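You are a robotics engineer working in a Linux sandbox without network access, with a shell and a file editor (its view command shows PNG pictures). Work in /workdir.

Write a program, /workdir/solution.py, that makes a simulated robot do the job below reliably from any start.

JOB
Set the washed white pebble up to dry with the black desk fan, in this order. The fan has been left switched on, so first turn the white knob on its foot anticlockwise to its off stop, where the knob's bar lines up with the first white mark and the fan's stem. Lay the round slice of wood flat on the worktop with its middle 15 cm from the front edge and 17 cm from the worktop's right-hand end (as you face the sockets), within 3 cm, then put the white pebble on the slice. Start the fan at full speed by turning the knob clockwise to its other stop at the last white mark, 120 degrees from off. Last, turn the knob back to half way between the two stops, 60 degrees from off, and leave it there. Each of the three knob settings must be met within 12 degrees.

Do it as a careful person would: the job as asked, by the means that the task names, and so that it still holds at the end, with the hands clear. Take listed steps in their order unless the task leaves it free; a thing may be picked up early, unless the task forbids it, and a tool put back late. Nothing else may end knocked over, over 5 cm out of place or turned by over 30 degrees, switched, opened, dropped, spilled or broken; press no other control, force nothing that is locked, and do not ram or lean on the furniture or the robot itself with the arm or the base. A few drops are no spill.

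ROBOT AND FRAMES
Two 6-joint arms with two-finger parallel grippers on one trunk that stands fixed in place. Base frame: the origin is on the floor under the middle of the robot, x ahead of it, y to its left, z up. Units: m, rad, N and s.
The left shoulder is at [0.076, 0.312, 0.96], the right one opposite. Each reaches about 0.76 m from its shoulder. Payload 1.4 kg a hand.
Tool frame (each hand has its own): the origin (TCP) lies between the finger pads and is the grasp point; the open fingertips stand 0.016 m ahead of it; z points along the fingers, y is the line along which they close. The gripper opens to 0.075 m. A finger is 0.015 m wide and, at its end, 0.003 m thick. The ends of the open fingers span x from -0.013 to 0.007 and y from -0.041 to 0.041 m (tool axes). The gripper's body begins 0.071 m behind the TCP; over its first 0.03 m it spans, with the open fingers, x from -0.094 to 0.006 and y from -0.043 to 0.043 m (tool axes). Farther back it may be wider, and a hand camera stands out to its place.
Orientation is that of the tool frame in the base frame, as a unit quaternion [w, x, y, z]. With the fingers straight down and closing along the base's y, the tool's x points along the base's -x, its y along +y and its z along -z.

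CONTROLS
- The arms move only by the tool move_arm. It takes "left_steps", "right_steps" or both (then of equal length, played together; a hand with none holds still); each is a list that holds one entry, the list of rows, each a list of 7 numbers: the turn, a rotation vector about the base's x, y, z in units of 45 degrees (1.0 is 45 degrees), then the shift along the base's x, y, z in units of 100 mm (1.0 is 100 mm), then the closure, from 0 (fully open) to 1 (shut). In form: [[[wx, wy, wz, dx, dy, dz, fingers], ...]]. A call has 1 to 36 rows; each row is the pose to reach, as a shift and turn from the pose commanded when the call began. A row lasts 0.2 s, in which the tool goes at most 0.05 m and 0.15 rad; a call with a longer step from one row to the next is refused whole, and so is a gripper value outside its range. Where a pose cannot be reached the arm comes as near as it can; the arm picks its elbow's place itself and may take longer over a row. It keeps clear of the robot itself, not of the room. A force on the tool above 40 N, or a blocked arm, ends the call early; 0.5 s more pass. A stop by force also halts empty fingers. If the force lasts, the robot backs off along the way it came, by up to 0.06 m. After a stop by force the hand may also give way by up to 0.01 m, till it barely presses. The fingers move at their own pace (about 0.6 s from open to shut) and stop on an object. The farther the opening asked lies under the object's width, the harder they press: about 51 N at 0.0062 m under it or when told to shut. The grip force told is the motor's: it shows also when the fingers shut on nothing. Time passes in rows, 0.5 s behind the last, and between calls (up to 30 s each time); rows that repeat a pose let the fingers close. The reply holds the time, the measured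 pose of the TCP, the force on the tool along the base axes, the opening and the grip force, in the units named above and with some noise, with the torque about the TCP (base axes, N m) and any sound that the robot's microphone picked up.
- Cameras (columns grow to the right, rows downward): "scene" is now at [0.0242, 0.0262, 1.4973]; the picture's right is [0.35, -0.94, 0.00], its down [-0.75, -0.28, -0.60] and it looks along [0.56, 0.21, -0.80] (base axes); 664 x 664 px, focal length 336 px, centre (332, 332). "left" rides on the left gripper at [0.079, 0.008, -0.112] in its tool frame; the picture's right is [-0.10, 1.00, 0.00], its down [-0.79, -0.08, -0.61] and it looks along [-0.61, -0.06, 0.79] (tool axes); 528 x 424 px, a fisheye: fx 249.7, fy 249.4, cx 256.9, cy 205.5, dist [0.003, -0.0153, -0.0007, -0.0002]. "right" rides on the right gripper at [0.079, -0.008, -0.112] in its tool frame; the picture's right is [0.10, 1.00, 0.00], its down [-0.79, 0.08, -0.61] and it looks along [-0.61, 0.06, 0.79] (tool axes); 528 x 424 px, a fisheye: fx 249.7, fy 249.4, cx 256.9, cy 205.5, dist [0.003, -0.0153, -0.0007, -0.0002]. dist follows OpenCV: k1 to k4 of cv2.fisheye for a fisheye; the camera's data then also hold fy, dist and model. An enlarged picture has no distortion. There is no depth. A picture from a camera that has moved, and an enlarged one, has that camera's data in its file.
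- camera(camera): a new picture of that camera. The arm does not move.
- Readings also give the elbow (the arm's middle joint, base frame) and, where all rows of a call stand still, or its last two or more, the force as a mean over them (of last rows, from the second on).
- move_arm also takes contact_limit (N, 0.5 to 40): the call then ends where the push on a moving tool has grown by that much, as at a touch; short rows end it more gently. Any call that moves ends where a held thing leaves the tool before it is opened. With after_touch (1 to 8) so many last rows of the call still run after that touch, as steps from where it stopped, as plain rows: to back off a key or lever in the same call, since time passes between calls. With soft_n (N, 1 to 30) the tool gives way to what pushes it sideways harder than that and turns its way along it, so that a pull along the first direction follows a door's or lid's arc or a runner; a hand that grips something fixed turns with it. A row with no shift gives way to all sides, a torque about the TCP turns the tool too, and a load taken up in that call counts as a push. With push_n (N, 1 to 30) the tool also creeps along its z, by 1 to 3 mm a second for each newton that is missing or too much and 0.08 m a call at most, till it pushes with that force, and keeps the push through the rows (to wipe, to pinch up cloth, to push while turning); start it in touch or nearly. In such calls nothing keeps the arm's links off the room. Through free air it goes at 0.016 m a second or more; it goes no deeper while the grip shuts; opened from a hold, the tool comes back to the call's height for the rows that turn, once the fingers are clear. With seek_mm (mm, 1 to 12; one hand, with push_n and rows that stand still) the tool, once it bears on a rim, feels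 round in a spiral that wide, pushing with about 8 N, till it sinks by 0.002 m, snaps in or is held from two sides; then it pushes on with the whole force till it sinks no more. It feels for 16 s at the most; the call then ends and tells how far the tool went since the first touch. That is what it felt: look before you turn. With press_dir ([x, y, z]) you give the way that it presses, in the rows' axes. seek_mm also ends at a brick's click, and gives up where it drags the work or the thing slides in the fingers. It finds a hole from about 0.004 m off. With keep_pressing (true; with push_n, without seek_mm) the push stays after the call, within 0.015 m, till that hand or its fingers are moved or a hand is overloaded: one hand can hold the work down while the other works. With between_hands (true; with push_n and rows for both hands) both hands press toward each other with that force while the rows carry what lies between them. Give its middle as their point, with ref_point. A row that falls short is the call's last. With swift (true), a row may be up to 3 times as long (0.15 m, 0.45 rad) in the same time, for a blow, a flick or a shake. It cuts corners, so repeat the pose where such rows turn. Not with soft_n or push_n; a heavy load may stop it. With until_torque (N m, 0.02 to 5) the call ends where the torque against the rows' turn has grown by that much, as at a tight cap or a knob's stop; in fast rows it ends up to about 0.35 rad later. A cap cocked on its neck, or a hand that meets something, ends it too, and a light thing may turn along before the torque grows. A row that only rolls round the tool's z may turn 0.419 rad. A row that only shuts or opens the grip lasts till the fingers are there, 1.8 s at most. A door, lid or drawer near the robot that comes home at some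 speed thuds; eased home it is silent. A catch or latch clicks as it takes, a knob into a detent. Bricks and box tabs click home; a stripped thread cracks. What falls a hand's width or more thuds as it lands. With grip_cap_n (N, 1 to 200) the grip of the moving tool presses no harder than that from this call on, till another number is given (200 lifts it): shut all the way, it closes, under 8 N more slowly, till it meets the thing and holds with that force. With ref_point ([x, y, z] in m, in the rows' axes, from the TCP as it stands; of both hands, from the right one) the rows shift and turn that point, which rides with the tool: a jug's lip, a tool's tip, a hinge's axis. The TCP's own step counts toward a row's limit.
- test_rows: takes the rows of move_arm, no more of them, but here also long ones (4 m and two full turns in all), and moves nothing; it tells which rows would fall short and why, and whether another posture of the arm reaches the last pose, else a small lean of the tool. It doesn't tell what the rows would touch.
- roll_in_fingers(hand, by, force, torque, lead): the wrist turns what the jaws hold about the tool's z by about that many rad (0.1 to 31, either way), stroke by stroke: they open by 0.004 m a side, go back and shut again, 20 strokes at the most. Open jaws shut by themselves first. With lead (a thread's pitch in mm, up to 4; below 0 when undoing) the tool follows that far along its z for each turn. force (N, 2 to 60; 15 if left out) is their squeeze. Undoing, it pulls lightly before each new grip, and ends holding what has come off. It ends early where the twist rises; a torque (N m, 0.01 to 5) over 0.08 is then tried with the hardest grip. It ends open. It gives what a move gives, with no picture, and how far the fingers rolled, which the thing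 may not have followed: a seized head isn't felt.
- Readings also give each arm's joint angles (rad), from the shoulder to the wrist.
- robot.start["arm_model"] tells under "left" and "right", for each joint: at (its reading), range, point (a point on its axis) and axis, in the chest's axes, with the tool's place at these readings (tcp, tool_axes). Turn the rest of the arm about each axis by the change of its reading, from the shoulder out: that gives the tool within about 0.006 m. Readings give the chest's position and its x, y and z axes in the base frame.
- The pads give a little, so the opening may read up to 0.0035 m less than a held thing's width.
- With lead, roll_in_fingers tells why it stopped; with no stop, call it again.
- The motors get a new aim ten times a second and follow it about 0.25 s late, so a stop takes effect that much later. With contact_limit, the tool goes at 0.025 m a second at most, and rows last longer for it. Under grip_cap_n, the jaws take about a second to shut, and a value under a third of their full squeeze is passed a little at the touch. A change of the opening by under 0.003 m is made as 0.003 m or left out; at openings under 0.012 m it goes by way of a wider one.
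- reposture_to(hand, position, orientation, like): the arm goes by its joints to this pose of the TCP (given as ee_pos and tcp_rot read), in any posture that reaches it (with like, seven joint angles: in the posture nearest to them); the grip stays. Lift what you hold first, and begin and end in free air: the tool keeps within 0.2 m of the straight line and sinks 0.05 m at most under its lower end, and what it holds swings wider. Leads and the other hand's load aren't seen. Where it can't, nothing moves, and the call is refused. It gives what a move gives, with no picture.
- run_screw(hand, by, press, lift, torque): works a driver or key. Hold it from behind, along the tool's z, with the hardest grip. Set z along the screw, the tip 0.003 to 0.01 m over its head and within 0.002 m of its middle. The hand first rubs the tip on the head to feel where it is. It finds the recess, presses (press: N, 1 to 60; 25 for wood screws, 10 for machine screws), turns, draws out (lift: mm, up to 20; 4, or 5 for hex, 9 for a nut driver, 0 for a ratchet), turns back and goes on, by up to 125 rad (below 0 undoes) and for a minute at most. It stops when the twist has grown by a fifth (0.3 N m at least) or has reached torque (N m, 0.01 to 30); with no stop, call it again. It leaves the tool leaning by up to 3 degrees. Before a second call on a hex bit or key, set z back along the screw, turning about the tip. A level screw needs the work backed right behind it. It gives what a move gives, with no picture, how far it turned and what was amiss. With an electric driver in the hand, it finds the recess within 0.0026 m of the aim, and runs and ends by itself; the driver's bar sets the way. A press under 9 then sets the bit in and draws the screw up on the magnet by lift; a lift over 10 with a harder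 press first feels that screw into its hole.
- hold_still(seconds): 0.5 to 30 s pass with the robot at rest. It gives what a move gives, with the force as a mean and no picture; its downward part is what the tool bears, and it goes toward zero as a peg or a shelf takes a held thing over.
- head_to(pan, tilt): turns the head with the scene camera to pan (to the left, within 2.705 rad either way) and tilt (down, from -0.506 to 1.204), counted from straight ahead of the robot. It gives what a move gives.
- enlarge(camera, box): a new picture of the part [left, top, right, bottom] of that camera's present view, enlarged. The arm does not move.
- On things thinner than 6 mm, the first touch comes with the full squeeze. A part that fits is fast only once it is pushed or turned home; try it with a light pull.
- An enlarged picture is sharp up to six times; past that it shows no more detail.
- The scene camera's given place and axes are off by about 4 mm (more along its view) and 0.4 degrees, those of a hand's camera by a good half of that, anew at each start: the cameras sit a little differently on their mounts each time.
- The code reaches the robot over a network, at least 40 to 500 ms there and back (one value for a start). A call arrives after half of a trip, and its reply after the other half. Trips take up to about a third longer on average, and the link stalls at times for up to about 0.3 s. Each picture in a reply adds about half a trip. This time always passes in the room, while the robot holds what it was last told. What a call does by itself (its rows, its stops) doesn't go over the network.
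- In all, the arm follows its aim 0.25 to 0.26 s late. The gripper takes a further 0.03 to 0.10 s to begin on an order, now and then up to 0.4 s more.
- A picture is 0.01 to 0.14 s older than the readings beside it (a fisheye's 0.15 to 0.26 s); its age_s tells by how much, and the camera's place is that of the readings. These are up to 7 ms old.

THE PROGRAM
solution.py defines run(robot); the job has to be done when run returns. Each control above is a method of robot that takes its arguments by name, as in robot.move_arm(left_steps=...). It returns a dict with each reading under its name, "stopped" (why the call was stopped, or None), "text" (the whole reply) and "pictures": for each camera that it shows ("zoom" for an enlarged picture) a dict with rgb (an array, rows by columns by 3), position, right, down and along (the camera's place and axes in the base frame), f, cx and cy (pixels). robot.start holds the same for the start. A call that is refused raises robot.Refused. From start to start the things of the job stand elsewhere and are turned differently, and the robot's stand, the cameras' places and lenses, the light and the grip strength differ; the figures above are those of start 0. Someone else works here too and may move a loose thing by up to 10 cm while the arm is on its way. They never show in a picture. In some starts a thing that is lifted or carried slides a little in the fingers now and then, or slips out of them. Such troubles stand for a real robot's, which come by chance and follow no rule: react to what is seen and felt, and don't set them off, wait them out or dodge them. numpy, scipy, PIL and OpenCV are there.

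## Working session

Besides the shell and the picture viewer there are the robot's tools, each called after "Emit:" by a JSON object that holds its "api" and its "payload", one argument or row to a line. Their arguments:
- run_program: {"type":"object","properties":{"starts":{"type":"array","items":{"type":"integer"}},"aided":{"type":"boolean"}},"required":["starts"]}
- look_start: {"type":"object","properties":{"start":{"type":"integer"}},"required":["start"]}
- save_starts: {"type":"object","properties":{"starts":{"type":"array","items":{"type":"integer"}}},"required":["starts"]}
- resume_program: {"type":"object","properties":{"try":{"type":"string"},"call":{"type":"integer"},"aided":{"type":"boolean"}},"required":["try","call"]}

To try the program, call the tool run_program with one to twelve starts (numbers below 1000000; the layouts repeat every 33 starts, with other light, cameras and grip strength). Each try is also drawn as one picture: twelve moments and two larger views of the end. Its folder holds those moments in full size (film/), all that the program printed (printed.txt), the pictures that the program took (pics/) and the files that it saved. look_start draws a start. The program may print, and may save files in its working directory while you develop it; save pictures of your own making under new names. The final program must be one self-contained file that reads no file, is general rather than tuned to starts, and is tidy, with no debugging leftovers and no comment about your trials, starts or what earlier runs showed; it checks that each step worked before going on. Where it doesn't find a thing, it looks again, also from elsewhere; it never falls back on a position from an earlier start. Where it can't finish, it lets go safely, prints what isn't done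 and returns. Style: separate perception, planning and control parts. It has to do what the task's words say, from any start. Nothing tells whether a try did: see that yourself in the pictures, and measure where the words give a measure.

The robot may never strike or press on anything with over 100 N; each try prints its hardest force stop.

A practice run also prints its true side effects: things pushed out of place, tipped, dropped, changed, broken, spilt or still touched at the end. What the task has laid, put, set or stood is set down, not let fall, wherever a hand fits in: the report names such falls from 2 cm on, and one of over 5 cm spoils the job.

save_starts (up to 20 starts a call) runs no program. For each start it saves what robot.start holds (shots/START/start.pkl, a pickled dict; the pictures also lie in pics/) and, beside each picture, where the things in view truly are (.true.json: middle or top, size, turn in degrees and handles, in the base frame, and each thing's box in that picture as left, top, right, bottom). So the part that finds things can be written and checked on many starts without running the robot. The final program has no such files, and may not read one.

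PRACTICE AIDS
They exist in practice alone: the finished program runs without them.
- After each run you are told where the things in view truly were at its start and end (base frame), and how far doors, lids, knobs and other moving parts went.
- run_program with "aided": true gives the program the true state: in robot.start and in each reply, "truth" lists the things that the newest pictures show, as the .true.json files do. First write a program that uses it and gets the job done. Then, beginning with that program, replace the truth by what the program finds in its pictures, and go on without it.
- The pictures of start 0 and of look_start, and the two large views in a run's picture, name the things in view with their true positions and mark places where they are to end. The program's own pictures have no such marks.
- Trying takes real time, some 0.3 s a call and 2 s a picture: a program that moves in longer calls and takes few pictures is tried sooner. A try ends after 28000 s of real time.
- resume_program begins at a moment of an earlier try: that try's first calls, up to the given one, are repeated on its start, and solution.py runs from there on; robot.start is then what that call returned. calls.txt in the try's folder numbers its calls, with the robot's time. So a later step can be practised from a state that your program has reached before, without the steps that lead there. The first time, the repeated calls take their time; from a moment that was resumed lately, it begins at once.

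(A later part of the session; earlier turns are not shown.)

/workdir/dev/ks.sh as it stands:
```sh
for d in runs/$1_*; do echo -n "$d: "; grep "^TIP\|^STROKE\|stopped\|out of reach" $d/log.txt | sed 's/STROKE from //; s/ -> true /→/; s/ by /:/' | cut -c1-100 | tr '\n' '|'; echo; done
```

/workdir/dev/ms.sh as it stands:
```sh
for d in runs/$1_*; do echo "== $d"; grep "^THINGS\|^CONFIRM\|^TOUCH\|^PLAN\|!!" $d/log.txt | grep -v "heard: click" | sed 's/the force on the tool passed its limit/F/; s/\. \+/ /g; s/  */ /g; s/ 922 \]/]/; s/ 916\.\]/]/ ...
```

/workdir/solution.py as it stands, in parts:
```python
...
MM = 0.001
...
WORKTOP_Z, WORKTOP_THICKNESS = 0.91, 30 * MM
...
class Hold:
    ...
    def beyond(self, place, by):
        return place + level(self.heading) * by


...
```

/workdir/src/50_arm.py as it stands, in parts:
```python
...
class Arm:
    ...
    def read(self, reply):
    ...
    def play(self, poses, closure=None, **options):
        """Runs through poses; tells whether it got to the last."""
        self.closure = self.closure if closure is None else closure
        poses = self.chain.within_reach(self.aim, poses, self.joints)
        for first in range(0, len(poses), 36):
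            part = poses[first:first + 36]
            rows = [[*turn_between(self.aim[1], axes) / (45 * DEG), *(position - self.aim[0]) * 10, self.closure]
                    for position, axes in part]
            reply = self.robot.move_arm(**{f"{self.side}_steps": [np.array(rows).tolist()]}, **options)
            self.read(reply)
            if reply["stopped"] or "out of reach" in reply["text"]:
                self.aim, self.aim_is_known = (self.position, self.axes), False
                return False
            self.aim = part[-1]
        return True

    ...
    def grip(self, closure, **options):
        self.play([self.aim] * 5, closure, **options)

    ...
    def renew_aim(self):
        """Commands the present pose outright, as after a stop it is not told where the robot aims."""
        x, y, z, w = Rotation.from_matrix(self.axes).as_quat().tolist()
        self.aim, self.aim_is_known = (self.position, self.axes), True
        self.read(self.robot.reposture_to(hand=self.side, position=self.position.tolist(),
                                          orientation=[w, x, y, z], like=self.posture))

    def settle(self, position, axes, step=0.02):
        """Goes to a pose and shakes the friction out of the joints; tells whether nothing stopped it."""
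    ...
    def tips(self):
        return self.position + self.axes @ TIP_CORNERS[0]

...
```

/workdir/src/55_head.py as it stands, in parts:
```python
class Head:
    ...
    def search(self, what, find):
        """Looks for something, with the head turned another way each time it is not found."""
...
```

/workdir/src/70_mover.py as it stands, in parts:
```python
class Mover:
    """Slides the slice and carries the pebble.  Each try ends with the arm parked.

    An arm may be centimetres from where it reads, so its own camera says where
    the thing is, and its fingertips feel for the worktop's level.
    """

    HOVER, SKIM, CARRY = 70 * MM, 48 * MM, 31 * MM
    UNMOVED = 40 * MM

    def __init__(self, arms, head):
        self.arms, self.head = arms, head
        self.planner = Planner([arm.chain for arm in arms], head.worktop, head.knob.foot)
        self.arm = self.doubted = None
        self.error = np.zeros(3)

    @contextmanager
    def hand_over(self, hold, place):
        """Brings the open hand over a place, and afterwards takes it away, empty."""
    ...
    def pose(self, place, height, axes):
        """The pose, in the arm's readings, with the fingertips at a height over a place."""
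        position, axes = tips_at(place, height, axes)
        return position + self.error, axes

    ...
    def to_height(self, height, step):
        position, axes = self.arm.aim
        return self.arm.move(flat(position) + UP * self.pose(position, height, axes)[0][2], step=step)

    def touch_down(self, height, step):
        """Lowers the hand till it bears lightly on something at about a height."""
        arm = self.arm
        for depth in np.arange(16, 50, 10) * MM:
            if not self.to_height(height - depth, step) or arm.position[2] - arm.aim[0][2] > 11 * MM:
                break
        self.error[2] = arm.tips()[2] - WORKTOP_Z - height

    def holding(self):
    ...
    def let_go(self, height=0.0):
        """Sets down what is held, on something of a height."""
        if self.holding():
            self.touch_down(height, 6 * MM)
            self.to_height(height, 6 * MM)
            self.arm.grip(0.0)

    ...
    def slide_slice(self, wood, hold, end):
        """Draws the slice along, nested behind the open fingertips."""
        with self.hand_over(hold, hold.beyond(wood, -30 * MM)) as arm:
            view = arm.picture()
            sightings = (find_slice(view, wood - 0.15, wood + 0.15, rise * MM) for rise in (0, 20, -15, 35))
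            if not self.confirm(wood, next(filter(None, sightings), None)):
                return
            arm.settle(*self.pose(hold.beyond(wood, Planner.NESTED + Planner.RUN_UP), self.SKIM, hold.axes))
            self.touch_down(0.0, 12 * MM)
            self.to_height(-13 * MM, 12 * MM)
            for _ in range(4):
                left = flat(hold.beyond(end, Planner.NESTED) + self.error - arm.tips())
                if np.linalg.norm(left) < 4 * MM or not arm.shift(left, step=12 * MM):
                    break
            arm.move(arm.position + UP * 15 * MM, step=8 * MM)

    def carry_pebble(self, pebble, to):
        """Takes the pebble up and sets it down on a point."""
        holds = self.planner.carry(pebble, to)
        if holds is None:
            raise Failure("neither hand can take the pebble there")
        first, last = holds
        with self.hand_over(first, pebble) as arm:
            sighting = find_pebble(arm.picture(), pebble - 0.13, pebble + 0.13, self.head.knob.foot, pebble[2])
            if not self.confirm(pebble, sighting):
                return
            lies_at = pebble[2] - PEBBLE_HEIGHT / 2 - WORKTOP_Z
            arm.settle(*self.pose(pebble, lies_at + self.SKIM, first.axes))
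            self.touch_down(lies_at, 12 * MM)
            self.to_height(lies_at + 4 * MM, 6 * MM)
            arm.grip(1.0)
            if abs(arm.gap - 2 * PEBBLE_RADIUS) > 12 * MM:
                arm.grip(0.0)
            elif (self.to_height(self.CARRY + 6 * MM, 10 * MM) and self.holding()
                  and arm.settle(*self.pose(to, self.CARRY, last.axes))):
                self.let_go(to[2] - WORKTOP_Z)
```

```bash
cd /workdir; sh dev/ks.sh 022; sh dev/ms.sh 022; grep -B6 -A8 "stopped" runs/022_start9/log.txt | cut -c1-160; grep -h RENEW runs/022_*/log.txt
```

```text
runs/022_start11: TIP True [ 3.9 -2.4 -4.5]|85:-89→-0.0|-0:125→0.0|-0:125→60.5|60:65→119.4|119:-58→120.0|120:-59→90.6|91:-30→59.8|
runs/022_start13: TIP True [ 0.7  2.7 -3.1]|85:-89→0.0|-1:125→42.5|42:82→79.0|79:45→120.0|120:-59→82.1|82:-22→59.6|
runs/022_start19: TIP True [ 2.9  2.2 -1.7]|85:-89→-0.0|-0:124→60.0|60:65→80.3|80:44→119.4|120:-59→87.0|87:-27→73.2|73:-13→60.0|
runs/022_start7: TIP True [1.9 0.1 0. ]|85:-89→-0.0|-0:125→60.5|60:65→119.3|119:-59→81.5|82:-21→60.3|
runs/022_start8: TIP True [ 0.9 -3.9  0.1]|85:-89→-0.0|-0:125→71.1|71:53→76.2|76:48→119.4|119:-59→79.8|80:-20→59.6|
runs/022_start9: TIP True [ 2.1 -1.7  0.3]|85:-89→0.0|  !! ['stopped in row 6 (left hand): the force on the tool passed its limit at 40 N (the readings ar|  !! ['stopped in row 4 (left hand): the held thing left the tool; the commanded pose is now the mea|-0:125→60.6|60:65→119.4|119:-59→77.3|78:-17→60.2|
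== runs/022_start11
THINGS [415.7 13.8] [615 78.8 926.5] goal [ 490.1 -129.1] true [421 13] [620 75 926.]
PLAN draw r h96 p37 to [ 490.1 -129.1] leeway 0.0
CONFIRM True error [15.3 3.8 3.6]
TOUCH error [15.3 3.8 6.7]
THINGS [ 493.1 -126.7] [615 78.8 926.5] goal [ 490.1 -129.1] true [ 499 -128] [620 75 926.]
PLAN carry l h-22 p46 -> l h-45 p46 [ 493.1 -126.7]
CONFIRM True error [ 7.3 -2.7 0 ]
TOUCH error [ 7.3 -2.7 0.6]
TOUCH error [ 7.3 -2.7 8.8]
THINGS [ 493.1 -126.7] [ 491.9 -126.3 938.5] goal [ 490.1 -129.1] true [ 499 -128] [ 499 -131 938.]
THINGS [ 493.1 -126.6] [ 491.9 -126.3 938.5] goal [ 490.1 -129.1] true [ 499 -128] [ 499 -131 938.]
== runs/022_start13
THINGS [390.5 142.5] [534.9 217.2 926.5] goal [445.3 -28.8] true [392 143] [536 214 926.]
PLAN draw r h96 p46 to [445.3 -28.8] leeway 0.0
CONFIRM True error [-1.4 -0.2 6 ]
TOUCH error [-1.4 -0.2 7.2]
THINGS [441 -32.3] [534.7 217.1 926.5] goal [445.3 -28.8] true [442 -33] [536 214 926.]
PLAN carry l h10 p37 -> l h-41 p37 [441 -32.3]
CONFIRM True error [4 4.2 0 ]
TOUCH error [ 4 4.2 -0.9]
TOUCH error [4 4.2 6.8]
THINGS [441.2 -32.4] [438.2 -23.5 938.5] goal [445.3 -28.8] true [442 -33] [440 -27 938.]
THINGS [441.2 -32.4] [438.1 -23.3 938.5] goal [445.3 -28.8] true [442 -33] [440 -27 938.]
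== runs/022_start19
THINGS [352.1 183.7] [545.6 85.7 926.5] goal [448 -83 910.] true [350 187] [543 86 926.]
PLAN draw r h60 p46 to [358 52.] leeway 0.0
CONFIRM True error [-12.7 32.4 22.5]
TOUCH error [-12.7 32.4 24.9]
THINGS [354.5 57.5] [545.8 85.7 926.5] goal [448 -83 910.] true [352 60] [543 86 926.]
PLAN draw r h108 p37 to [448 -83.] leeway 0.0
CONFIRM True error [-4.7 17 12 ]
TOUCH error [-4.7 17 13.5]
THINGS [447.7 -77.9] [545.8 85.7 926.5] goal [448 -83 910.] true [446 -76] [543 86 926.]
PLAN carry l h-24 p37 -> l h-44 p37 [447.7 -77.9]
CONFIRM True error [ 0.1 -3.4 4.7]
TOUCH error [ 0.1 -3.4 3.7]
TOUCH error [ 0.1 -3.4 10.3]
THINGS [447.9 -78.2] [447.1 -73.6 938.5] goal [448 -83 910.] true [446 -76] [446 -75 938.]
THINGS [448 -78.1] [447.1 -73.5 938.5] goal [448 -83 910.] true [446 -76] [446 -75 938.]
== runs/022_start7
THINGS [462.7 -20.8] [599.9 56.3 926.5] goal [ 492.9 -137.4] true [465 -15] [600 59 926.]
PLAN draw r h96 p37 to [ 492.9 -137.4] leeway 0.0
CONFIRM True error [1.5 5.2 0 ]
TOUCH error [1.5 5.2 4.6]
THINGS [ 496.8 -142.7] [599.8 56.3 926.5] goal [ 492.9 -137.4] true [ 499 -136] [600 59 926.]
PLAN carry l h-24 p49 -> l h-45 p49 [ 496.8 -142.7]
CONFIRM True error [15.2 -6.6 0.9]
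TOUCH error [15.2 -6.6 7.2]
TOUCH error [15.2 -6.6 16.3]
THINGS [ 496.8 -142.6] [ 498.3 -138.2 938.5] goal [ 492.9 -137.4] true [ 499 -136] [ 500 -135 938.]
THINGS [ 496.8 -142.7] [ 498.3 -138.3 938.5] goal [ 492.9 -137.4] true [ 499 -136] [ 500 -135 938.]
== runs/022_start8
THINGS [440.3 38] [589.2 24.1 926.5] goal [ 498.8 -133.3] true [437 42] [585 26 926.]
PLAN draw r h96 p42 to [ 498.8 -133.3] leeway 0.0
CONFIRM True error [ 3.9 23.1 8.9]
TOUCH error [ 3.9 23.1 15.8]
THINGS [ 497.9 -127.9] [589.3 24.1 926.5] goal [ 498.8 -133.3] true [ 494 -125] [585 26 926.]
PLAN carry l h-28 p46 -> l h-44 p46 [ 497.9 -127.9]
CONFIRM True error [ 0.1 -2.2 1 ]
TOUCH error [ 0.1 -2.2 0.2]
TOUCH error [ 0.1 -2.2 6.3]
THINGS [ 498.1 -127.9] [ 502.3 -128.4 938.5] goal [ 498.8 -133.3] true [ 494 -125] [ 499 -128 938.]
THINGS [ 498.1 -127.9] [ 502.4 -128.5 938.5] goal [ 498.8 -133.3] true [ 494 -125] [ 499 -128 938.]
== runs/022_start9
THINGS [478.8 48] [610.5 58.6 926.5] goal [ 488.7 -125.7] true [488 48] [620 55 926.]
PLAN draw r h84 p46 to [ 488.7 -125.7] leeway 0.0
CONFIRM True error [10.1 6.4 4.5]
TOUCH error [10.1 6.4 10.4]
THINGS [ 488.7 -120.5] [610.5 58.6 926.5] goal [ 488.7 -125.7] true [ 498 -123] [620 55 926.]
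PLAN carry l h-24 p42 -> l h-44 p42 [ 488.7 -120.5]
CONFIRM True error [ 23.3 -11 3.6]
 !! ['stopped in row 6 (left hand): F at 40 N (the readings are from after the stop); the commanded pose is now the measured one']
TOUCH error [ 23.3 -11 7.5]
 !! ['stopped in row 4 (left hand): the held thing left the tool; the commanded pose is now the measured one']
THINGS [ 488.7 -120.6] [601.7 63.4 926.5] goal [ 488.7 -125.7] true [ 498 -123] [611 60 926.]
PLAN carry l h-24 p42 -> l h-44 p42 [ 488.7 -120.6]
CONFIRM True error [21.5 -9.8 3.6]
TOUCH error [21.5 -9.8 6.1]
TOUCH error [21.5 -9.8 18.1]
THINGS [ 488.8 -120.6] [ 490.4 -110.7 938.5] goal [ 488.7 -125.7] true [ 498 -123] [ 498 -117 938.]
THINGS [ 488.8 -120.6] [ 490.3 -110.8 938.5] goal [ 488.7 -125.7] true [ 498 -123] [ 498 -117 938.]
  pic 24 camera left
SEE find_pebble (array([639.4,  44.8, 926.5]), array([633.8,  47.6, 930.1])) true [ 498. -123.  916.] [620.  55. 926.]
CONFIRM True error [ 23.3 -11.    3.6]
  mv l [625.   51.  984.6] lag [ 1.2  0.3 -4.5] dq [ -2   1  15 -11  -1   1] F [-2.5  0.8  1.1] gap 0.0749 dial 0.0
  mv l [625.2  50.2 973.8] lag [2.2 0.8 2.5] dq [-3 -1 -2 -7 -1  0] F [-4.5  2.7 -0.7] gap 0.0749 dial 0.0
  mv l [628.   51.4 977.5] lag [ 0.3 -0.3  0.3] dq [  1  20 -40  20   1  -1] F [1.2 0.3 0. ] gap 0.0749 dial 0.0
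  !! ['stopped in row 6 (left hand): the force on the tool passed its limit at 40 N (the readings are from after the stop); the commanded pose is now the measur
  mv l [630.1  49.5 932.5] lag [0. 0. 0.] dq [0 0 0 0 0 0] F [ 4.  -0.6  2.2] gap 0.0749 dial 0.0
TOUCH error [ 23.3 -11.    7.5]
  mv l [631.2  48.5 941.3] lag [-1.1  1.  -4.8] dq [ -1 -17  51 -34   0   1] F [-12.2   5.6  -2.1] gap 0.0749 dial 0.0
  mv l [633.   48.3 940.6] lag [-2.9  1.2 -4.1] dq [ -1 -19  49 -24  -4  -1] F [-0.3 -0.6 -0.6] gap 0.0426 dial 0.0
  !! ['stopped in row 4 (left hand): the held thing left the tool; the commanded pose is now the measured one']
  mv l [631.3  48.5 953.3] lag [0. 0. 0.] dq [0 0 0 0 0 0] F [ 8.8 -4.1  2.5] gap 0.0 dial 0.0
  mv l [628.1  50.1 991.9] lag [ 1.9 -1.   9.8] dq [  0  12 -51  15  -1   0] F [-1.9  0.5 -2.5] gap 0.0 dial 0.0
  mv l [ 336.4  -49.5 1026.1] lag [-1.2  3.2 -0.3] dq [ -2 -16  23 -10   1  -1] F [ 3.5 -4.8  3.1] gap 0.0 dial 0.0
  mv l [ 259.1  468.1 1052.8] lag [ 0.9  1.9 -2.8] dq [ -4   2  11 -15  -3  -6] F [-1.6 -2.1 -2.6] gap 0.0 dial 0.0
RENEW left [-0.2  0.3  0. ] [-1  2 -2  2  1  1]
  pic 25 enlarge scene
SEE find_slice (array([ 488.7, -120.6,  922. ]), array([ 492.4, -121.5,  917.3])) true [ 498. -123.  916.] [611.  60. 926.]
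SEE find_pebble (array([601.7,  63.4, 926.5]), array([713.4,  75.9, 812. ])) true [ 498. -123.  916.] [611.  60. 926.]
RENEW left [0.1 0.1 0.1] [ 0  1 -1  1  0 -1]
RENEW right [-0.6 -0.9  0.3] [-1 -2  1  0  4 -1]
RENEW left [-0.3  0.2  0. ] [-2 -1  1  0  0  1]
RENEW right [0.  0.3 0. ] [1 0 0 0 1 1]
RENEW left [-0.1  0.2  0. ] [ 0 -2  2 -3  2  2]
RENEW right [-0.2  0.3  0.5] [ 1 -2  0 -1  1  0]
RENEW left [ 0.1 -0.1  0.1] [-1 -1  1 -1 -3 -2]
RENEW right [-0.1 -0.8  0.3] [-2  0 -1  1  0 -2]
RENEW left [0.1 0.1 0. ] [ 0  0  0 -1  0  1]
RENEW right [-0.2 -1.   0.3] [-3  0 -1  0 -1 -2]
RENEW left [0.  0.1 0.1] [ 0  0 -1  0  0  1]
RENEW right [-0.1 -0.4  0.2] [-1  0 -1  1 -1 -1]
RENEW left [-0.2  0.3  0. ] [-1  2 -2  2  1  1]
```

```bash
cd /workdir && cat > dev/peb.py <<'EOF'
import re,glob,sys,numpy as np
np.set_printoptions(precision=0,suppress=True)
num=lambda s:np.array([float(x) for x in re.findall(r'-?\d+\.?\d*',s)])
for d in sorted(sum((glob.glob('runs/%s_*'%a) for a in sys.argv[1:]),[])):
    L=open(d+'/log.txt').read()
    for m in re.finditer(r'THINGS (.*)\nPLAN carry (\w) h(-?\d+) p(\d+).*\n((?:(?!THINGS).*\n)*?)THINGS (.*)\n',L):
        t=num(m[1]); head,true=t[3:6],t[-3:]; h=np.radians(int(m[3])); R=np.array([[np.cos(h),np.sin(h)],[-np.sin(h),np.cos(h)]]); b=m[5]
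        see=re.search(r'SEE find_pebble (.*) true',b); s=num(see[1]); c=re.search(r'CONFIRM (\w+) error (.*)',b)
        gaps=[float(g) for g in re.findall(r'gap (\S+)',b) if 0.005<float(g)<0.07]
        print(d[5:].ljust(14),m[2],m[4],'head',R@(head-true)[:2],'lev/wid',len(s) and np.array([(R@(s[k:k+2]-true[:2]))[0] for k in (0,3)]),'used',R@((head+num(c[2]))-true)[:2],'z',[round(num(z)[2]) for z in re.findall(r'TOUCH error (.*)',b)],'gap',gaps[:1],gaps[-1:],'LOST'*('left the tool' in b),'F'*('passed its' in b),'end',R@(num(m[6])[-3:]-num(m[6])[-6:-3])[:2])
EOF
python dev/peb.py 021 022
```

```text
021_start10    l 37 head [-1. -1.] lev/wid [35. 14.] used [14. -4.] z [14, 24] gap [0.0487] [0.0487]   end [ 2. 17.]
021_start19    l 37 head [2. 1.] lev/wid [10.  6.] used [ 6. -3.] z [4, 11] gap [0.0513] [0.0513]   end [1. 0.]
021_start6     l 46 head [5. 5.] lev/wid [12. 11.] used [11. -5.] z [6, 18] gap [0.0497] [0.0493]   end [-1. -4.]
022_start11    l 46 head [-6.  2.] lev/wid [2. 3.] used [2. 2.] z [1, 9] gap [0.0512] [0.0512]   end [ 1. -3.]
022_start13    l 37 head [-1.  3.] lev/wid [ 4. 15.] used [4. 7.] z [-1, 7] gap [0.0509] [0.0509]   end [-1.  6.]
022_start19    l 37 head [3. 1.] lev/wid [10.  4.] used [ 4. -2.] z [4, 10] gap [0.0513] [0.0513]   end [-0.  1.]
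022_start7     l 49 head [ 1. -3.] lev/wid [19. 17.] used [17. -2.] z [7, 16] gap [0.0453] [0.045]   end [1. 1.]
022_start8     l 46 head [5. 0.] lev/wid [7. 6.] used [ 6. -2.] z [0, 6] gap [0.0497] [0.0496]   end [ 6. -0.]
022_start9     l 42 head [-10.  -1.] lev/wid [22. 16.] used [16. -1.] z [8] gap [0.0426] [0.0426] LOST F end [ 29. 213.]
```

```bash
cd /workdir && python - <<'EOF'
from dev.sub import sub
f='src/70_mover.py'
sub(f,'''    def touch_down(self, height, step):
        """Lowers the hand till it bears lightly on something at about a height."""
        arm = self.arm
        for depth in np.arange(16, 50, 10) * MM:
            if not self.to_height(height - depth, step) or arm.position[2] - arm.aim[0][2] > 11 * MM:
                break
        self.error[2] = arm.tips()[2] - WORKTOP_Z - height
''','''    def touch_down(self, height):
        """Lowers the hand till it bears lightly on something at about a height."""
        arm = self.arm
        for depth in np.arange(6, 50, 10) * MM:
            if not self.to_height(height - depth, 4 * MM) or arm.position[2] - arm.aim[0][2] > 11 * MM:
                break
        self.count_as(height)

    def count_as(self, height):
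        """From now on, the hand's present level counts as this height."""
        self.error[2] = self.arm.tips()[2] - WORKTOP_Z - height
''')
sub(f,"self.touch_down(height, 6 * MM)","self.touch_down(height)")
sub(f,"self.touch_down(0.0, 12 * MM)","self.touch_down(0.0)")
sub(f,'''            arm.settle(*self.pose(pebble, lies_at + self.SKIM, first.axes))
            self.touch_down(lies_at, 12 * MM)
            self.to_height(lies_at + 4 * MM, 6 * MM)
            arm.grip(1.0)
''','''            arm.settle(*self.pose(first.beyond(pebble, -self.SHORT), lies_at + self.SKIM, first.axes))
            self.touch_down(lies_at)
            self.to_height(lies_at + 2 * MM, 6 * MM)
            arm.grip(1.0)
            self.count_as(lies_at)
''')
sub(f,"arm.settle(*self.pose(to, self.CARRY, last.axes))","arm.settle(*self.pose(last.beyond(to, -self.SHORT), self.CARRY, last.axes))")
sub(f,"    UNMOVED = 40 * MM\n","    UNMOVED = 40 * MM\n    SHORT = 6 * MM  # the pebble's lit side makes it look farther than it is\n")
sub(f,"70 * MM, 48 * MM, 31 * MM","70 * MM, 48 * MM, 30 * MM")
f='src/50_arm.py'
sub(f,'''            if reply["stopped"] or "out of reach" in reply["text"]:
                self.aim, self.aim_is_known = (self.position, self.axes), False
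                return False''','''            fell_short = "out of reach" in reply["text"]
            if reply["stopped"] or fell_short:
                self.aim = (self.position, self.axes)
                self.aim_is_known &= not fell_short
                return False''')
sub(f,"as after a stop it is not told where the robot aims.","for the robot does not tell its aim after a row fell short.")
EOF
cat src/*.py dev/log.py > solution.py && python -c "import solution" ; rm -f log.txt
```

```text
(no output)
```

Emit:
{"api": "run_program", "payload": {
  "starts": [14,15,16,17,18,20,21,22],
  "aided": true
}}

```text
start 14: the program ran to its end; ended at 303 s after 213 calls; force stops 0; side effects: none; picture: runs/023_start14/film.png
truly, at the start (base frame, m): desk fan speed dial middle [0.663, -0.03, 0.957], turned to 85.0 degrees (shut 0.0, open 120.0); wood plaque middle [0.42, 0.133, 0.916], turned -20.0 degrees; spot before the fan top [0.448, -0.03, 0.91], turned 0.0 degrees; white quartz pebble middle [0.548, 0.131, 0.926], turned 108.0 degrees; measuring jug middle [0.478, 0.41, 0.982], turned -90.0 degrees; kettle switch middle [0.621, 0.373, 0.948], turned to 0.0 degrees (shut 0.0, open 14.0); desk fan middle [0.733, -0.03, 1.109], turned -90.0 degrees
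truly, at the end (base frame, m): desk fan speed dial middle [0.663, -0.03, 0.957], turned to 60.1 degrees (shut 0.0, open 120.0); wood plaque middle [0.443, -0.035, 0.916], turned -17.0 degrees; spot before the fan top [0.448, -0.03, 0.91], turned 0.0 degrees; white quartz pebble middle [0.449, -0.035, 0.938], turned 86.0 degrees; measuring jug middle [0.478, 0.41, 0.982], turned -90.0 degrees; kettle switch middle [0.621, 0.373, 0.948], turned to 0.0 degrees (shut 0.0, open 14.0); desk fan vanes middle [0.691, -0.03, 1.175], turned to 392435.4 degrees (shut 0.0, open 180.0); desk fan middle [0.733, -0.03, 1.109], turned -90.0 degrees
truly, parts that move: desk fan speed dial turns from 0 (shut) to 120 (open) degrees: 85 at the start, -0 to 120 on the way, 60.1 at the end; kettle switch turns from 0 (shut) to 14 (open) degrees: 0 at the start, 0 to 0 on the way, 0 at the end; desk fan vanes turns from 0 (shut) to 180 (open) degrees: 55.8 at the start, 55.8 to 392435 on the way, 392435 at the end; fan socket switch turns from -7 (shut) to 7 (open) degrees: 7 at the start, 7 to 7 on the way, 7 at the end; kettle socket switch turns from -7 (shut) to 7 (open) degrees: 7 at the start, 7 to 7 on the way, 7 at the end; kettle lid turns from 0 (shut) to 82 (open) degrees: -0 at the start, -0 to -0 on the way, -0 at the end; right cupboard door turns from 0 (shut) to 94 (open) degrees: 0 at the start, 0 to 0 on the way, 0 at the end
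Done: the pebble lies on the slice before the fan, which runs at half speed.

start 15: the program ran to its end; ended at 370 s after 227 calls; force stops 0; side effects: none; picture: runs/023_start15/film.png
truly, at the start (base frame, m): desk fan speed dial middle [0.663, -0.08, 0.957], turned to 85.0 degrees (shut 0.0, open 120.0); wood plaque middle [0.405, 0.168, 0.916], turned -160.0 degrees; spot before the fan top [0.448, -0.08, 0.91], turned 0.0 degrees; white quartz pebble middle [0.578, 0.119, 0.926], turned -96.0 degrees; measuring jug middle [0.478, 0.36, 0.982], turned -90.0 degrees; kettle switch middle [0.621, 0.323, 0.948], turned to 0.0 degrees (shut 0.0, open 14.0)
truly, at the end (base frame, m): desk fan speed dial middle [0.663, -0.08, 0.957], turned to 60.1 degrees (shut 0.0, open 120.0); wood plaque middle [0.443, -0.076, 0.916], turned -158.0 degrees; spot before the fan top [0.448, -0.08, 0.91], turned 0.0 degrees; white quartz pebble middle [0.445, -0.073, 0.938], turned -118.0 degrees; measuring jug middle [0.478, 0.36, 0.982], turned -90.0 degrees; desk fan vanes middle [0.691, -0.08, 1.175], turned to 421495.7 degrees (shut 0.0, open 180.0); kettle switch middle [0.621, 0.323, 0.948], turned to 0.0 degrees (shut 0.0, open 14.0); desk fan middle [0.733, -0.08, 1.109], turned -90.0 degrees
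truly, parts that move: desk fan speed dial turns from 0 (shut) to 120 (open) degrees: 85 at the start, -0 to 120 on the way, 60.1 at the end; kettle switch turns from 0 (shut) to 14 (open) degrees: 0 at the start, 0 to 0 on the way, 0 at the end; desk fan vanes turns from 0 (shut) to 180 (open) degrees: 55.8 at the start, 55.8 to 421496 on the way, 421496 at the end; fan socket switch turns from -7 (shut) to 7 (open) degrees: 7 at the start, 7 to 7 on the way, 7 at the end; kettle socket switch turns from -7 (shut) to 7 (open) degrees: 7 at the start, 7 to 7 on the way, 7 at the end; kettle lid turns from 0 (shut) to 82 (open) degrees: -0 at the start, -0 to -0 on the way, -0 at the end; left cupboard door turns from 0 (shut) to 94 (open) degrees: 0 at the start, 0 to 0 on the way, 0 at the end; right cupboard door turns from 0 (shut) to 94 (open) degrees: 0 at the start, 0 to 0 on the way, 0 at the end
Done: the pebble lies on the slice before the fan, which runs at half speed.

start 16: the program ran to its end; ended at 389 s after 218 calls; force stops 0; side effects: none; picture: runs/023_start16/film.png
truly, at the start (base frame, m): desk fan speed dial middle [0.663, -0.08, 0.957], turned to 85.0 degrees (shut 0.0, open 120.0); wood plaque middle [0.385, 0.144, 0.916], turned -177.0 degrees; spot before the fan top [0.448, -0.08, 0.91], turned 0.0 degrees; white quartz pebble middle [0.541, 0.088, 0.926], turned 54.0 degrees; measuring jug middle [0.478, 0.36, 0.982], turned -90.0 degrees; kettle switch middle [0.621, 0.323, 0.948], turned to 0.0 degrees (shut 0.0, open 14.0)
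truly, at the end (base frame, m): desk fan speed dial middle [0.663, -0.08, 0.957], turned to 60.3 degrees (shut 0.0, open 120.0); wood plaque middle [0.451, -0.089, 0.916], turned -173.0 degrees; spot before the fan top [0.448, -0.08, 0.91], turned 0.0 degrees; white quartz pebble middle [0.455, -0.082, 0.938], turned 33.0 degrees; measuring jug middle [0.478, 0.36, 0.982], turned -90.0 degrees; desk fan vanes middle [0.691, -0.08, 1.175], turned to 448436.6 degrees (shut 0.0, open 180.0); kettle switch middle [0.621, 0.323, 0.948], turned to 0.0 degrees (shut 0.0, open 14.0); desk fan middle [0.733, -0.08, 1.109], turned -90.0 degrees
truly, parts that move: desk fan speed dial turns from 0 (shut) to 120 (open) degrees: 85 at the start, 0 to 120 on the way, 60.3 at the end; kettle switch turns from 0 (shut) to 14 (open) degrees: 0 at the start, 0 to 0 on the way, 0 at the end; desk fan vanes turns from 0 (shut) to 180 (open) degrees: 55.8 at the start, 55.8 to 448437 on the way, 448437 at the end; fan socket switch turns from -7 (shut) to 7 (open) degrees: 7 at the start, 7 to 7 on the way, 7 at the end; kettle socket switch turns from -7 (shut) to 7 (open) degrees: 7 at the start, 7 to 7 on the way, 7 at the end; kettle lid turns from 0 (shut) to 82 (open) degrees: -0 at the start, -0 to -0 on the way, -0 at the end; right cupboard door turns from 0 (shut) to 94 (open) degrees: 0 at the start, 0 to 0 on the way, 0 at the end
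Done: the pebble lies on the slice before the fan, which runs at half speed.

start 17: the program ran to its end; ended at 357 s after 225 calls; force stops 0; side effects: none; picture: runs/023_start17/film.png
truly, at the start (base frame, m): desk fan speed dial middle [0.663, -0.03, 0.957], turned to 85.0 degrees (shut 0.0, open 120.0); wood plaque middle [0.495, 0.243, 0.916], turned -178.0 degrees; spot before the fan top [0.448, -0.03, 0.91], turned 0.0 degrees; white quartz pebble middle [0.55, 0.12, 0.926], turned 1.0 degrees; measuring jug middle [0.478, 0.41, 0.982], turned -90.0 degrees; kettle switch middle [0.621, 0.373, 0.948], turned to 0.0 degrees (shut 0.0, open 14.0); desk fan middle [0.733, -0.03, 1.109], turned -90.0 degrees
truly, at the end (base frame, m): desk fan speed dial middle [0.663, -0.03, 0.957], turned to 59.9 degrees (shut 0.0, open 120.0); wood plaque middle [0.446, -0.043, 0.916], turned -158.0 degrees; spot before the fan top [0.448, -0.03, 0.91], turned 0.0 degrees; white quartz pebble middle [0.448, -0.046, 0.938], turned -21.0 degrees; measuring jug middle [0.478, 0.41, 0.982], turned -90.0 degrees; kettle switch middle [0.621, 0.373, 0.948], turned to 0.0 degrees (shut 0.0, open 14.0); desk fan vanes middle [0.691, -0.03, 1.175], turned to 311370.7 degrees (shut 0.0, open 180.0); desk fan middle [0.733, -0.03, 1.109], turned -90.0 degrees
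truly, parts that move: desk fan speed dial turns from 0 (shut) to 120 (open) degrees: 85 at the start, -0 to 120 on the way, 59.9 at the end; kettle switch turns from 0 (shut) to 14 (open) degrees: 0 at the start, 0 to 0 on the way, 0 at the end; desk fan vanes turns from 0 (shut) to 180 (open) degrees: 55.8 at the start, 55.8 to 311371 on the way, 311371 at the end; fan socket switch turns from -7 (shut) to 7 (open) degrees: 7 at the start, 7 to 7 on the way, 7 at the end; kettle socket switch turns from -7 (shut) to 7 (open) degrees: 7 at the start, 7 to 7 on the way, 7 at the end; kettle lid turns from 0 (shut) to 82 (open) degrees: -0 at the start, -0 to -0 on the way, -0 at the end; right cupboard door turns from 0 (shut) to 94 (open) degrees: 0 at the start, 0 to 0 on the way, 0 at the end
Done: the pebble lies on the slice before the fan, which runs at half speed.

start 18: the program ran to its end; ended at 294 s after 213 calls; force stops 0; side effects: none; picture: runs/023_start18/film.png
truly, at the start (base frame, m): desk fan speed dial middle [0.713, -0.03, 0.957], turned to 85.0 degrees (shut 0.0, open 120.0); wood plaque middle [0.445, 0.047, 0.916], turned 161.0 degrees; spot before the fan top [0.498, -0.03, 0.91], turned 0.0 degrees; white quartz pebble middle [0.585, 0.164, 0.926], turned -153.0 degrees; measuring jug middle [0.528, 0.41, 0.982], turned -90.0 degrees; kettle switch middle [0.671, 0.373, 0.948], turned to 0.0 degrees (shut 0.0, open 14.0); left cupboard door middle [0.397, 0.411, 0.51], turned to 0.0 degrees (shut 0.0, open 94.0); right cupboard door middle [0.397, 0.018, 0.51], turned to 0.0 degrees (shut 0.0, open 94.0)
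truly, at the end (base frame, m): desk fan speed dial middle [0.713, -0.03, 0.957], turned to 59.9 degrees (shut 0.0, open 120.0); wood plaque middle [0.497, -0.035, 0.916], turned 165.0 degrees; spot before the fan top [0.498, -0.03, 0.91], turned 0.0 degrees; white quartz pebble middle [0.498, -0.022, 0.938], turned -176.0 degrees; measuring jug middle [0.528, 0.41, 0.982], turned -90.0 degrees; kettle switch middle [0.671, 0.373, 0.948], turned to 0.0 degrees (shut 0.0, open 14.0); desk fan vanes middle [0.741, -0.03, 1.175], turned to 398016.0 degrees (shut 0.0, open 180.0)
truly, parts that move: desk fan speed dial turns from 0 (shut) to 120 (open) degrees: 85 at the start, -0 to 120 on the way, 59.9 at the end; kettle switch turns from 0 (shut) to 14 (open) degrees: 0 at the start, 0 to 0 on the way, 0 at the end; left cupboard door turns from 0 (shut) to 94 (open) degrees: 0 at the start, 0 to 0 on the way, 0 at the end; right cupboard door turns from 0 (shut) to 94 (open) degrees: 0 at the start, 0 to 0 on the way, 0 at the end; desk fan vanes turns from 0 (shut) to 180 (open) degrees: 55.8 at the start, 55.8 to 398016 on the way, 398016 at the end; fan socket switch turns from -7 (shut) to 7 (open) degrees: 7 at the start, 7 to 7 on the way, 7 at the end; kettle socket switch turns from -7 (shut) to 7 (open) degrees: 7 at the start, 7 to 7 on the way, 7 at the end; kettle lid turns from 0 (shut) to 82 (open) degrees: -0 at the start, -0 to -0 on the way, -0 at the end
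Done: the pebble lies on the slice before the fan, which runs at half speed.

start 20: the program ran to its end; ended at 283 s after 205 calls; force stops 0; side effects: none; picture: runs/023_start20/film.png
truly, at the start (base frame, m): desk fan speed dial middle [0.713, -0.13, 0.957], turned to 85.0 degrees (shut 0.0, open 120.0); wood plaque middle [0.452, -0.043, 0.916], turned 56.0 degrees; spot before the fan top [0.498, -0.13, 0.91], turned 0.0 degrees; white quartz pebble middle [0.611, 0.073, 0.926], turned 71.0 degrees; measuring jug middle [0.528, 0.31, 0.982], turned -90.0 degrees; kettle switch middle [0.671, 0.273, 0.948], turned to 0.0 degrees (shut 0.0, open 14.0); left cupboard door middle [0.397, 0.311, 0.51], turned to 0.0 degrees (shut 0.0, open 94.0); right cupboard door middle [0.397, -0.082, 0.51], turned to 0.0 degrees (shut 0.0, open 94.0)
truly, at the end (base frame, m): desk fan speed dial middle [0.713, -0.13, 0.957], turned to 59.8 degrees (shut 0.0, open 120.0); wood plaque middle [0.493, -0.129, 0.916], turned 67.0 degrees; spot before the fan top [0.498, -0.13, 0.91], turned 0.0 degrees; white quartz pebble middle [0.494, -0.132, 0.938], turned 49.0 degrees; measuring jug middle [0.528, 0.31, 0.982], turned -90.0 degrees; desk fan vanes middle [0.741, -0.13, 1.175], turned to 312145.2 degrees (shut 0.0, open 180.0); desk fan middle [0.783, -0.13, 1.109], turned -90.0 degrees
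truly, parts that move: desk fan speed dial turns from 0 (shut) to 120 (open) degrees: 85 at the start, 0 to 120 on the way, 59.8 at the end; kettle switch turns from 0 (shut) to 14 (open) degrees: 0 at the start, 0 to 0 on the way, 0 at the end; left cupboard door turns from 0 (shut) to 94 (open) degrees: 0 at the start, 0 to 0 on the way, 0 at the end; right cupboard door turns from 0 (shut) to 94 (open) degrees: 0 at the start, 0 to 0 on the way, 0 at the end; desk fan vanes turns from 0 (shut) to 180 (open) degrees: 55.8 at the start, 55.8 to 312145 on the way, 312145 at the end; fan socket switch turns from -7 (shut) to 7 (open) degrees: 7 at the start, 7 to 7 on the way, 7 at the end; kettle socket switch turns from -7 (shut) to 7 (open) degrees: 7 at the start, 7 to 7 on the way, 7 at the end; kettle lid turns from 0 (shut) to 82 (open) degrees: -0 at the start, -0 to -0 on the way, -0 at the end
Done: the pebble lies on the slice before the fan, which runs at half speed.

start 21: the program ran to its end; ended at 283 s after 185 calls; force stops 0; side effects: none; picture: runs/023_start21/film.png
truly, at the start (base frame, m): desk fan speed dial middle [0.713, -0.13, 0.957], turned to 85.0 degrees (shut 0.0, open 120.0); wood plaque middle [0.433, 0.011, 0.916], turned -71.0 degrees; spot before the fan top [0.498, -0.13, 0.91], turned 0.0 degrees; white quartz pebble middle [0.62, 0.081, 0.926], turned 72.0 degrees; measuring jug middle [0.528, 0.31, 0.982], turned -90.0 degrees; kettle switch middle [0.671, 0.273, 0.948], turned to 0.0 degrees (shut 0.0, open 14.0); left cupboard door middle [0.397, 0.311, 0.51], turned to 0.0 degrees (shut 0.0, open 94.0); right cupboard door middle [0.397, -0.082, 0.51], turned to 0.0 degrees (shut 0.0, open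 94.0)
truly, at the end (base frame, m): desk fan speed dial middle [0.713, -0.13, 0.957], turned to 60.0 degrees (shut 0.0, open 120.0); wood plaque middle [0.496, -0.126, 0.916], turned -57.0 degrees; spot before the fan top [0.498, -0.13, 0.91], turned 0.0 degrees; white quartz pebble middle [0.498, -0.128, 0.938], turned 54.0 degrees; measuring jug middle [0.528, 0.31, 0.982], turned -90.0 degrees; desk fan vanes middle [0.741, -0.13, 1.175], turned to 338791.1 degrees (shut 0.0, open 180.0); desk fan middle [0.783, -0.13, 1.109], turned -90.0 degrees
truly, parts that move: desk fan speed dial turns from 0 (shut) to 120 (open) degrees: 85 at the start, -0 to 120 on the way, 60 at the end; kettle switch turns from 0 (shut) to 14 (open) degrees: 0 at the start, 0 to 0 on the way, 0 at the end; left cupboard door turns from 0 (shut) to 94 (open) degrees: 0 at the start, 0 to 0 on the way, 0 at the end; right cupboard door turns from 0 (shut) to 94 (open) degrees: 0 at the start, 0 to 0 on the way, 0 at the end; desk fan vanes turns from 0 (shut) to 180 (open) degrees: 55.8 at the start, 55.8 to 338791 on the way, 338791 at the end; fan socket switch turns from -7 (shut) to 7 (open) degrees: 7 at the start, 7 to 7 on the way, 7 at the end; kettle socket switch turns from -7 (shut) to 7 (open) degrees: 7 at the start, 7 to 7 on the way, 7 at the end; kettle lid turns from 0 (shut) to 82 (open) degrees: -0 at the start, -0 to -0 on the way, -0 at the end
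Done: the pebble lies on the slice before the fan, which runs at half speed.

start 22: the program ran to its end; ended at 312 s after 192 calls; force stops 0; side effects: none; picture: runs/023_start22/film.png
truly, at the start (base frame, m): desk fan speed dial middle [0.713, -0.13, 0.957], turned to 85.0 degrees (shut 0.0, open 120.0); wood plaque middle [0.469, 0.023, 0.916], turned 82.0 degrees; spot before the fan top [0.498, -0.13, 0.91], turned 0.0 degrees; white quartz pebble middle [0.589, 0.044, 0.926], turned 145.0 degrees; measuring jug middle [0.528, 0.31, 0.982], turned -90.0 degrees; kettle switch middle [0.671, 0.273, 0.948], turned to 0.0 degrees (shut 0.0, open 14.0); left cupboard door middle [0.397, 0.311, 0.51], turned to 0.0 degrees (shut 0.0, open 94.0); right cupboard door middle [0.397, -0.082, 0.51], turned to 0.0 degrees (shut 0.0, open 94.0)
truly, at the end (base frame, m): desk fan speed dial middle [0.713, -0.13, 0.957], turned to 59.9 degrees (shut 0.0, open 120.0); wood plaque middle [0.498, -0.14, 0.916], turned 87.0 degrees; spot before the fan top [0.498, -0.13, 0.91], turned 0.0 degrees; white quartz pebble middle [0.503, -0.137, 0.938], turned 126.0 degrees; measuring jug middle [0.528, 0.31, 0.982], turned -90.0 degrees; desk fan vanes middle [0.741, -0.13, 1.175], turned to 355908.1 degrees (shut 0.0, open 180.0); desk fan middle [0.783, -0.13, 1.109], turned -90.0 degrees
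truly, parts that move: desk fan speed dial turns from 0 (shut) to 120 (open) degrees: 85 at the start, -0 to 120 on the way, 59.9 at the end; kettle switch turns from 0 (shut) to 14 (open) degrees: 0 at the start, 0 to 0 on the way, 0 at the end; left cupboard door turns from 0 (shut) to 94 (open) degrees: 0 at the start, 0 to 0 on the way, 0 at the end; right cupboard door turns from 0 (shut) to 94 (open) degrees: 0 at the start, 0 to 0 on the way, 0 at the end; desk fan vanes turns from 0 (shut) to 180 (open) degrees: 55.8 at the start, 55.8 to 355908 on the way, 355908 at the end; fan socket switch turns from -7 (shut) to 7 (open) degrees: 7 at the start, 7 to 7 on the way, 7 at the end; kettle socket switch turns from -7 (shut) to 7 (open) degrees: 7 at the start, 7 to 7 on the way, 7 at the end; kettle lid turns from 0 (shut) to 82 (open) degrees: -0 at the start, -0 to -0 on the way, -0 at the end
Done: the pebble lies on the slice before the fan, which runs at half speed.
```

```bash
cd /workdir; sh dev/ks.sh 023 | cut -c6-230; python dev/peb.py 023; grep -c "^PLAN" runs/023_*/log.txt | tr '\n' ' ' | sed 's/runs.023_//g; s/.log.txt//g'; grep "CONFIRM False\|!!" runs/023_*/log.txt | grep -v "heard: click" | cut -c1-160
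```

```text
023_start14: TIP True [-3.2  4.4  0.5]|85:-88→-0.0|-0:125→60.5|60:64→119.9|120:-59→79.4|80:-19→78.6|79:-18→60.2|
023_start15: TIP True [-1.4 -0.6 -0.5]|85:-89→-0.0|-1:125→60.4|60:65→60.1|59:65→119.4|119:-59→81.3|81:-21→60.2|
023_start16: TIP True [ 2.9 -1.4 -1.5]|86:-89→80.5|81:-84→0.3|1:125→0.0|0:125→38.1|39:87→75.8|77:49→120.0|120:-59→79.0|80:-19→45.2|46:15→60.6|
023_start17: TIP True [ 3.5  0.3 -2. ]|85:-88→-0.0|-0:125→27.4|28:97→71.2|71:53→120.0|120:-59→80.9|81:-20→59.9|
023_start18: TIP True [ 5.2 -3.3 -1.7]|86:-89→83.6|84:-87→-0.0|0:125→47.4|47:78→72.6|73:52→119.9|120:-59→59.9|
023_start20: TIP True [-4.3  0.8  2.2]|85:-89→-0.0|-0:125→60.7|61:64→80.5|81:44→119.4|119:-59→79.6|80:-19→59.6|
023_start21: TIP True [ 3.  -1.2 -3.3]|85:-89→0.0|-0:125→60.4|60:64→119.4|119:-59→77.6|78:-17→59.9|
023_start22: TIP True [ 1.6 -1.8 -4.1]|85:-89→-0.0|-0:125→60.5|60:65→119.8|119:-59→82.1|82:-22→59.8|
023_start14    l 37 head [-7. -3.] lev/wid [8. 4.] used [4. 1.] z [3, 8] gap [0.0505] [0.0505]   end [6. 2.]
023_start15    l 37 head [-1.  3.] lev/wid [6. 6.] used [ 6. -1.] z [4, 11] gap [0.0491] [0.0489]   end [1. 3.]
023_start16    l 37 head [-6. -1.] lev/wid [34. 18.] used [18. -8.] z [13, 24] gap [0.051] [0.051]   end [1. 8.]
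023_start17    l 37 head [2. 5.] lev/wid [14. 14.] used [14. -5.] z [3, 10] gap [0.0478] [0.0478]   end [ 3. -2.]
023_start18    l 37 head [ 8. -7.] lev/wid [14. 12.] used [12.  2.] z [8, 14] gap [0.0496] [0.0496]   end [-2. 13.]
023_start20    l 46 head [ 4. -5.] lev/wid [11. 19.] used [11.  1.] z [0, 3] gap [0.0508] [0.0508]   end [ 2. -2.]
023_start21    l 46 head [2. 7.] lev/wid [25. 11.] used [11. -6.] z [9, 16] gap [0.0509] [0.0502]   end [ 3. -1.]
023_start22    l 49 head [2. 5.] lev/wid [43. 17.] used [18. -5.] z [13, 23] gap [0.0493] [0.0493]   end [3. 5.]
start14:2 start15:3 start16:2 start17:4 start18:2 start20:2 start21:2 start22:2 
```

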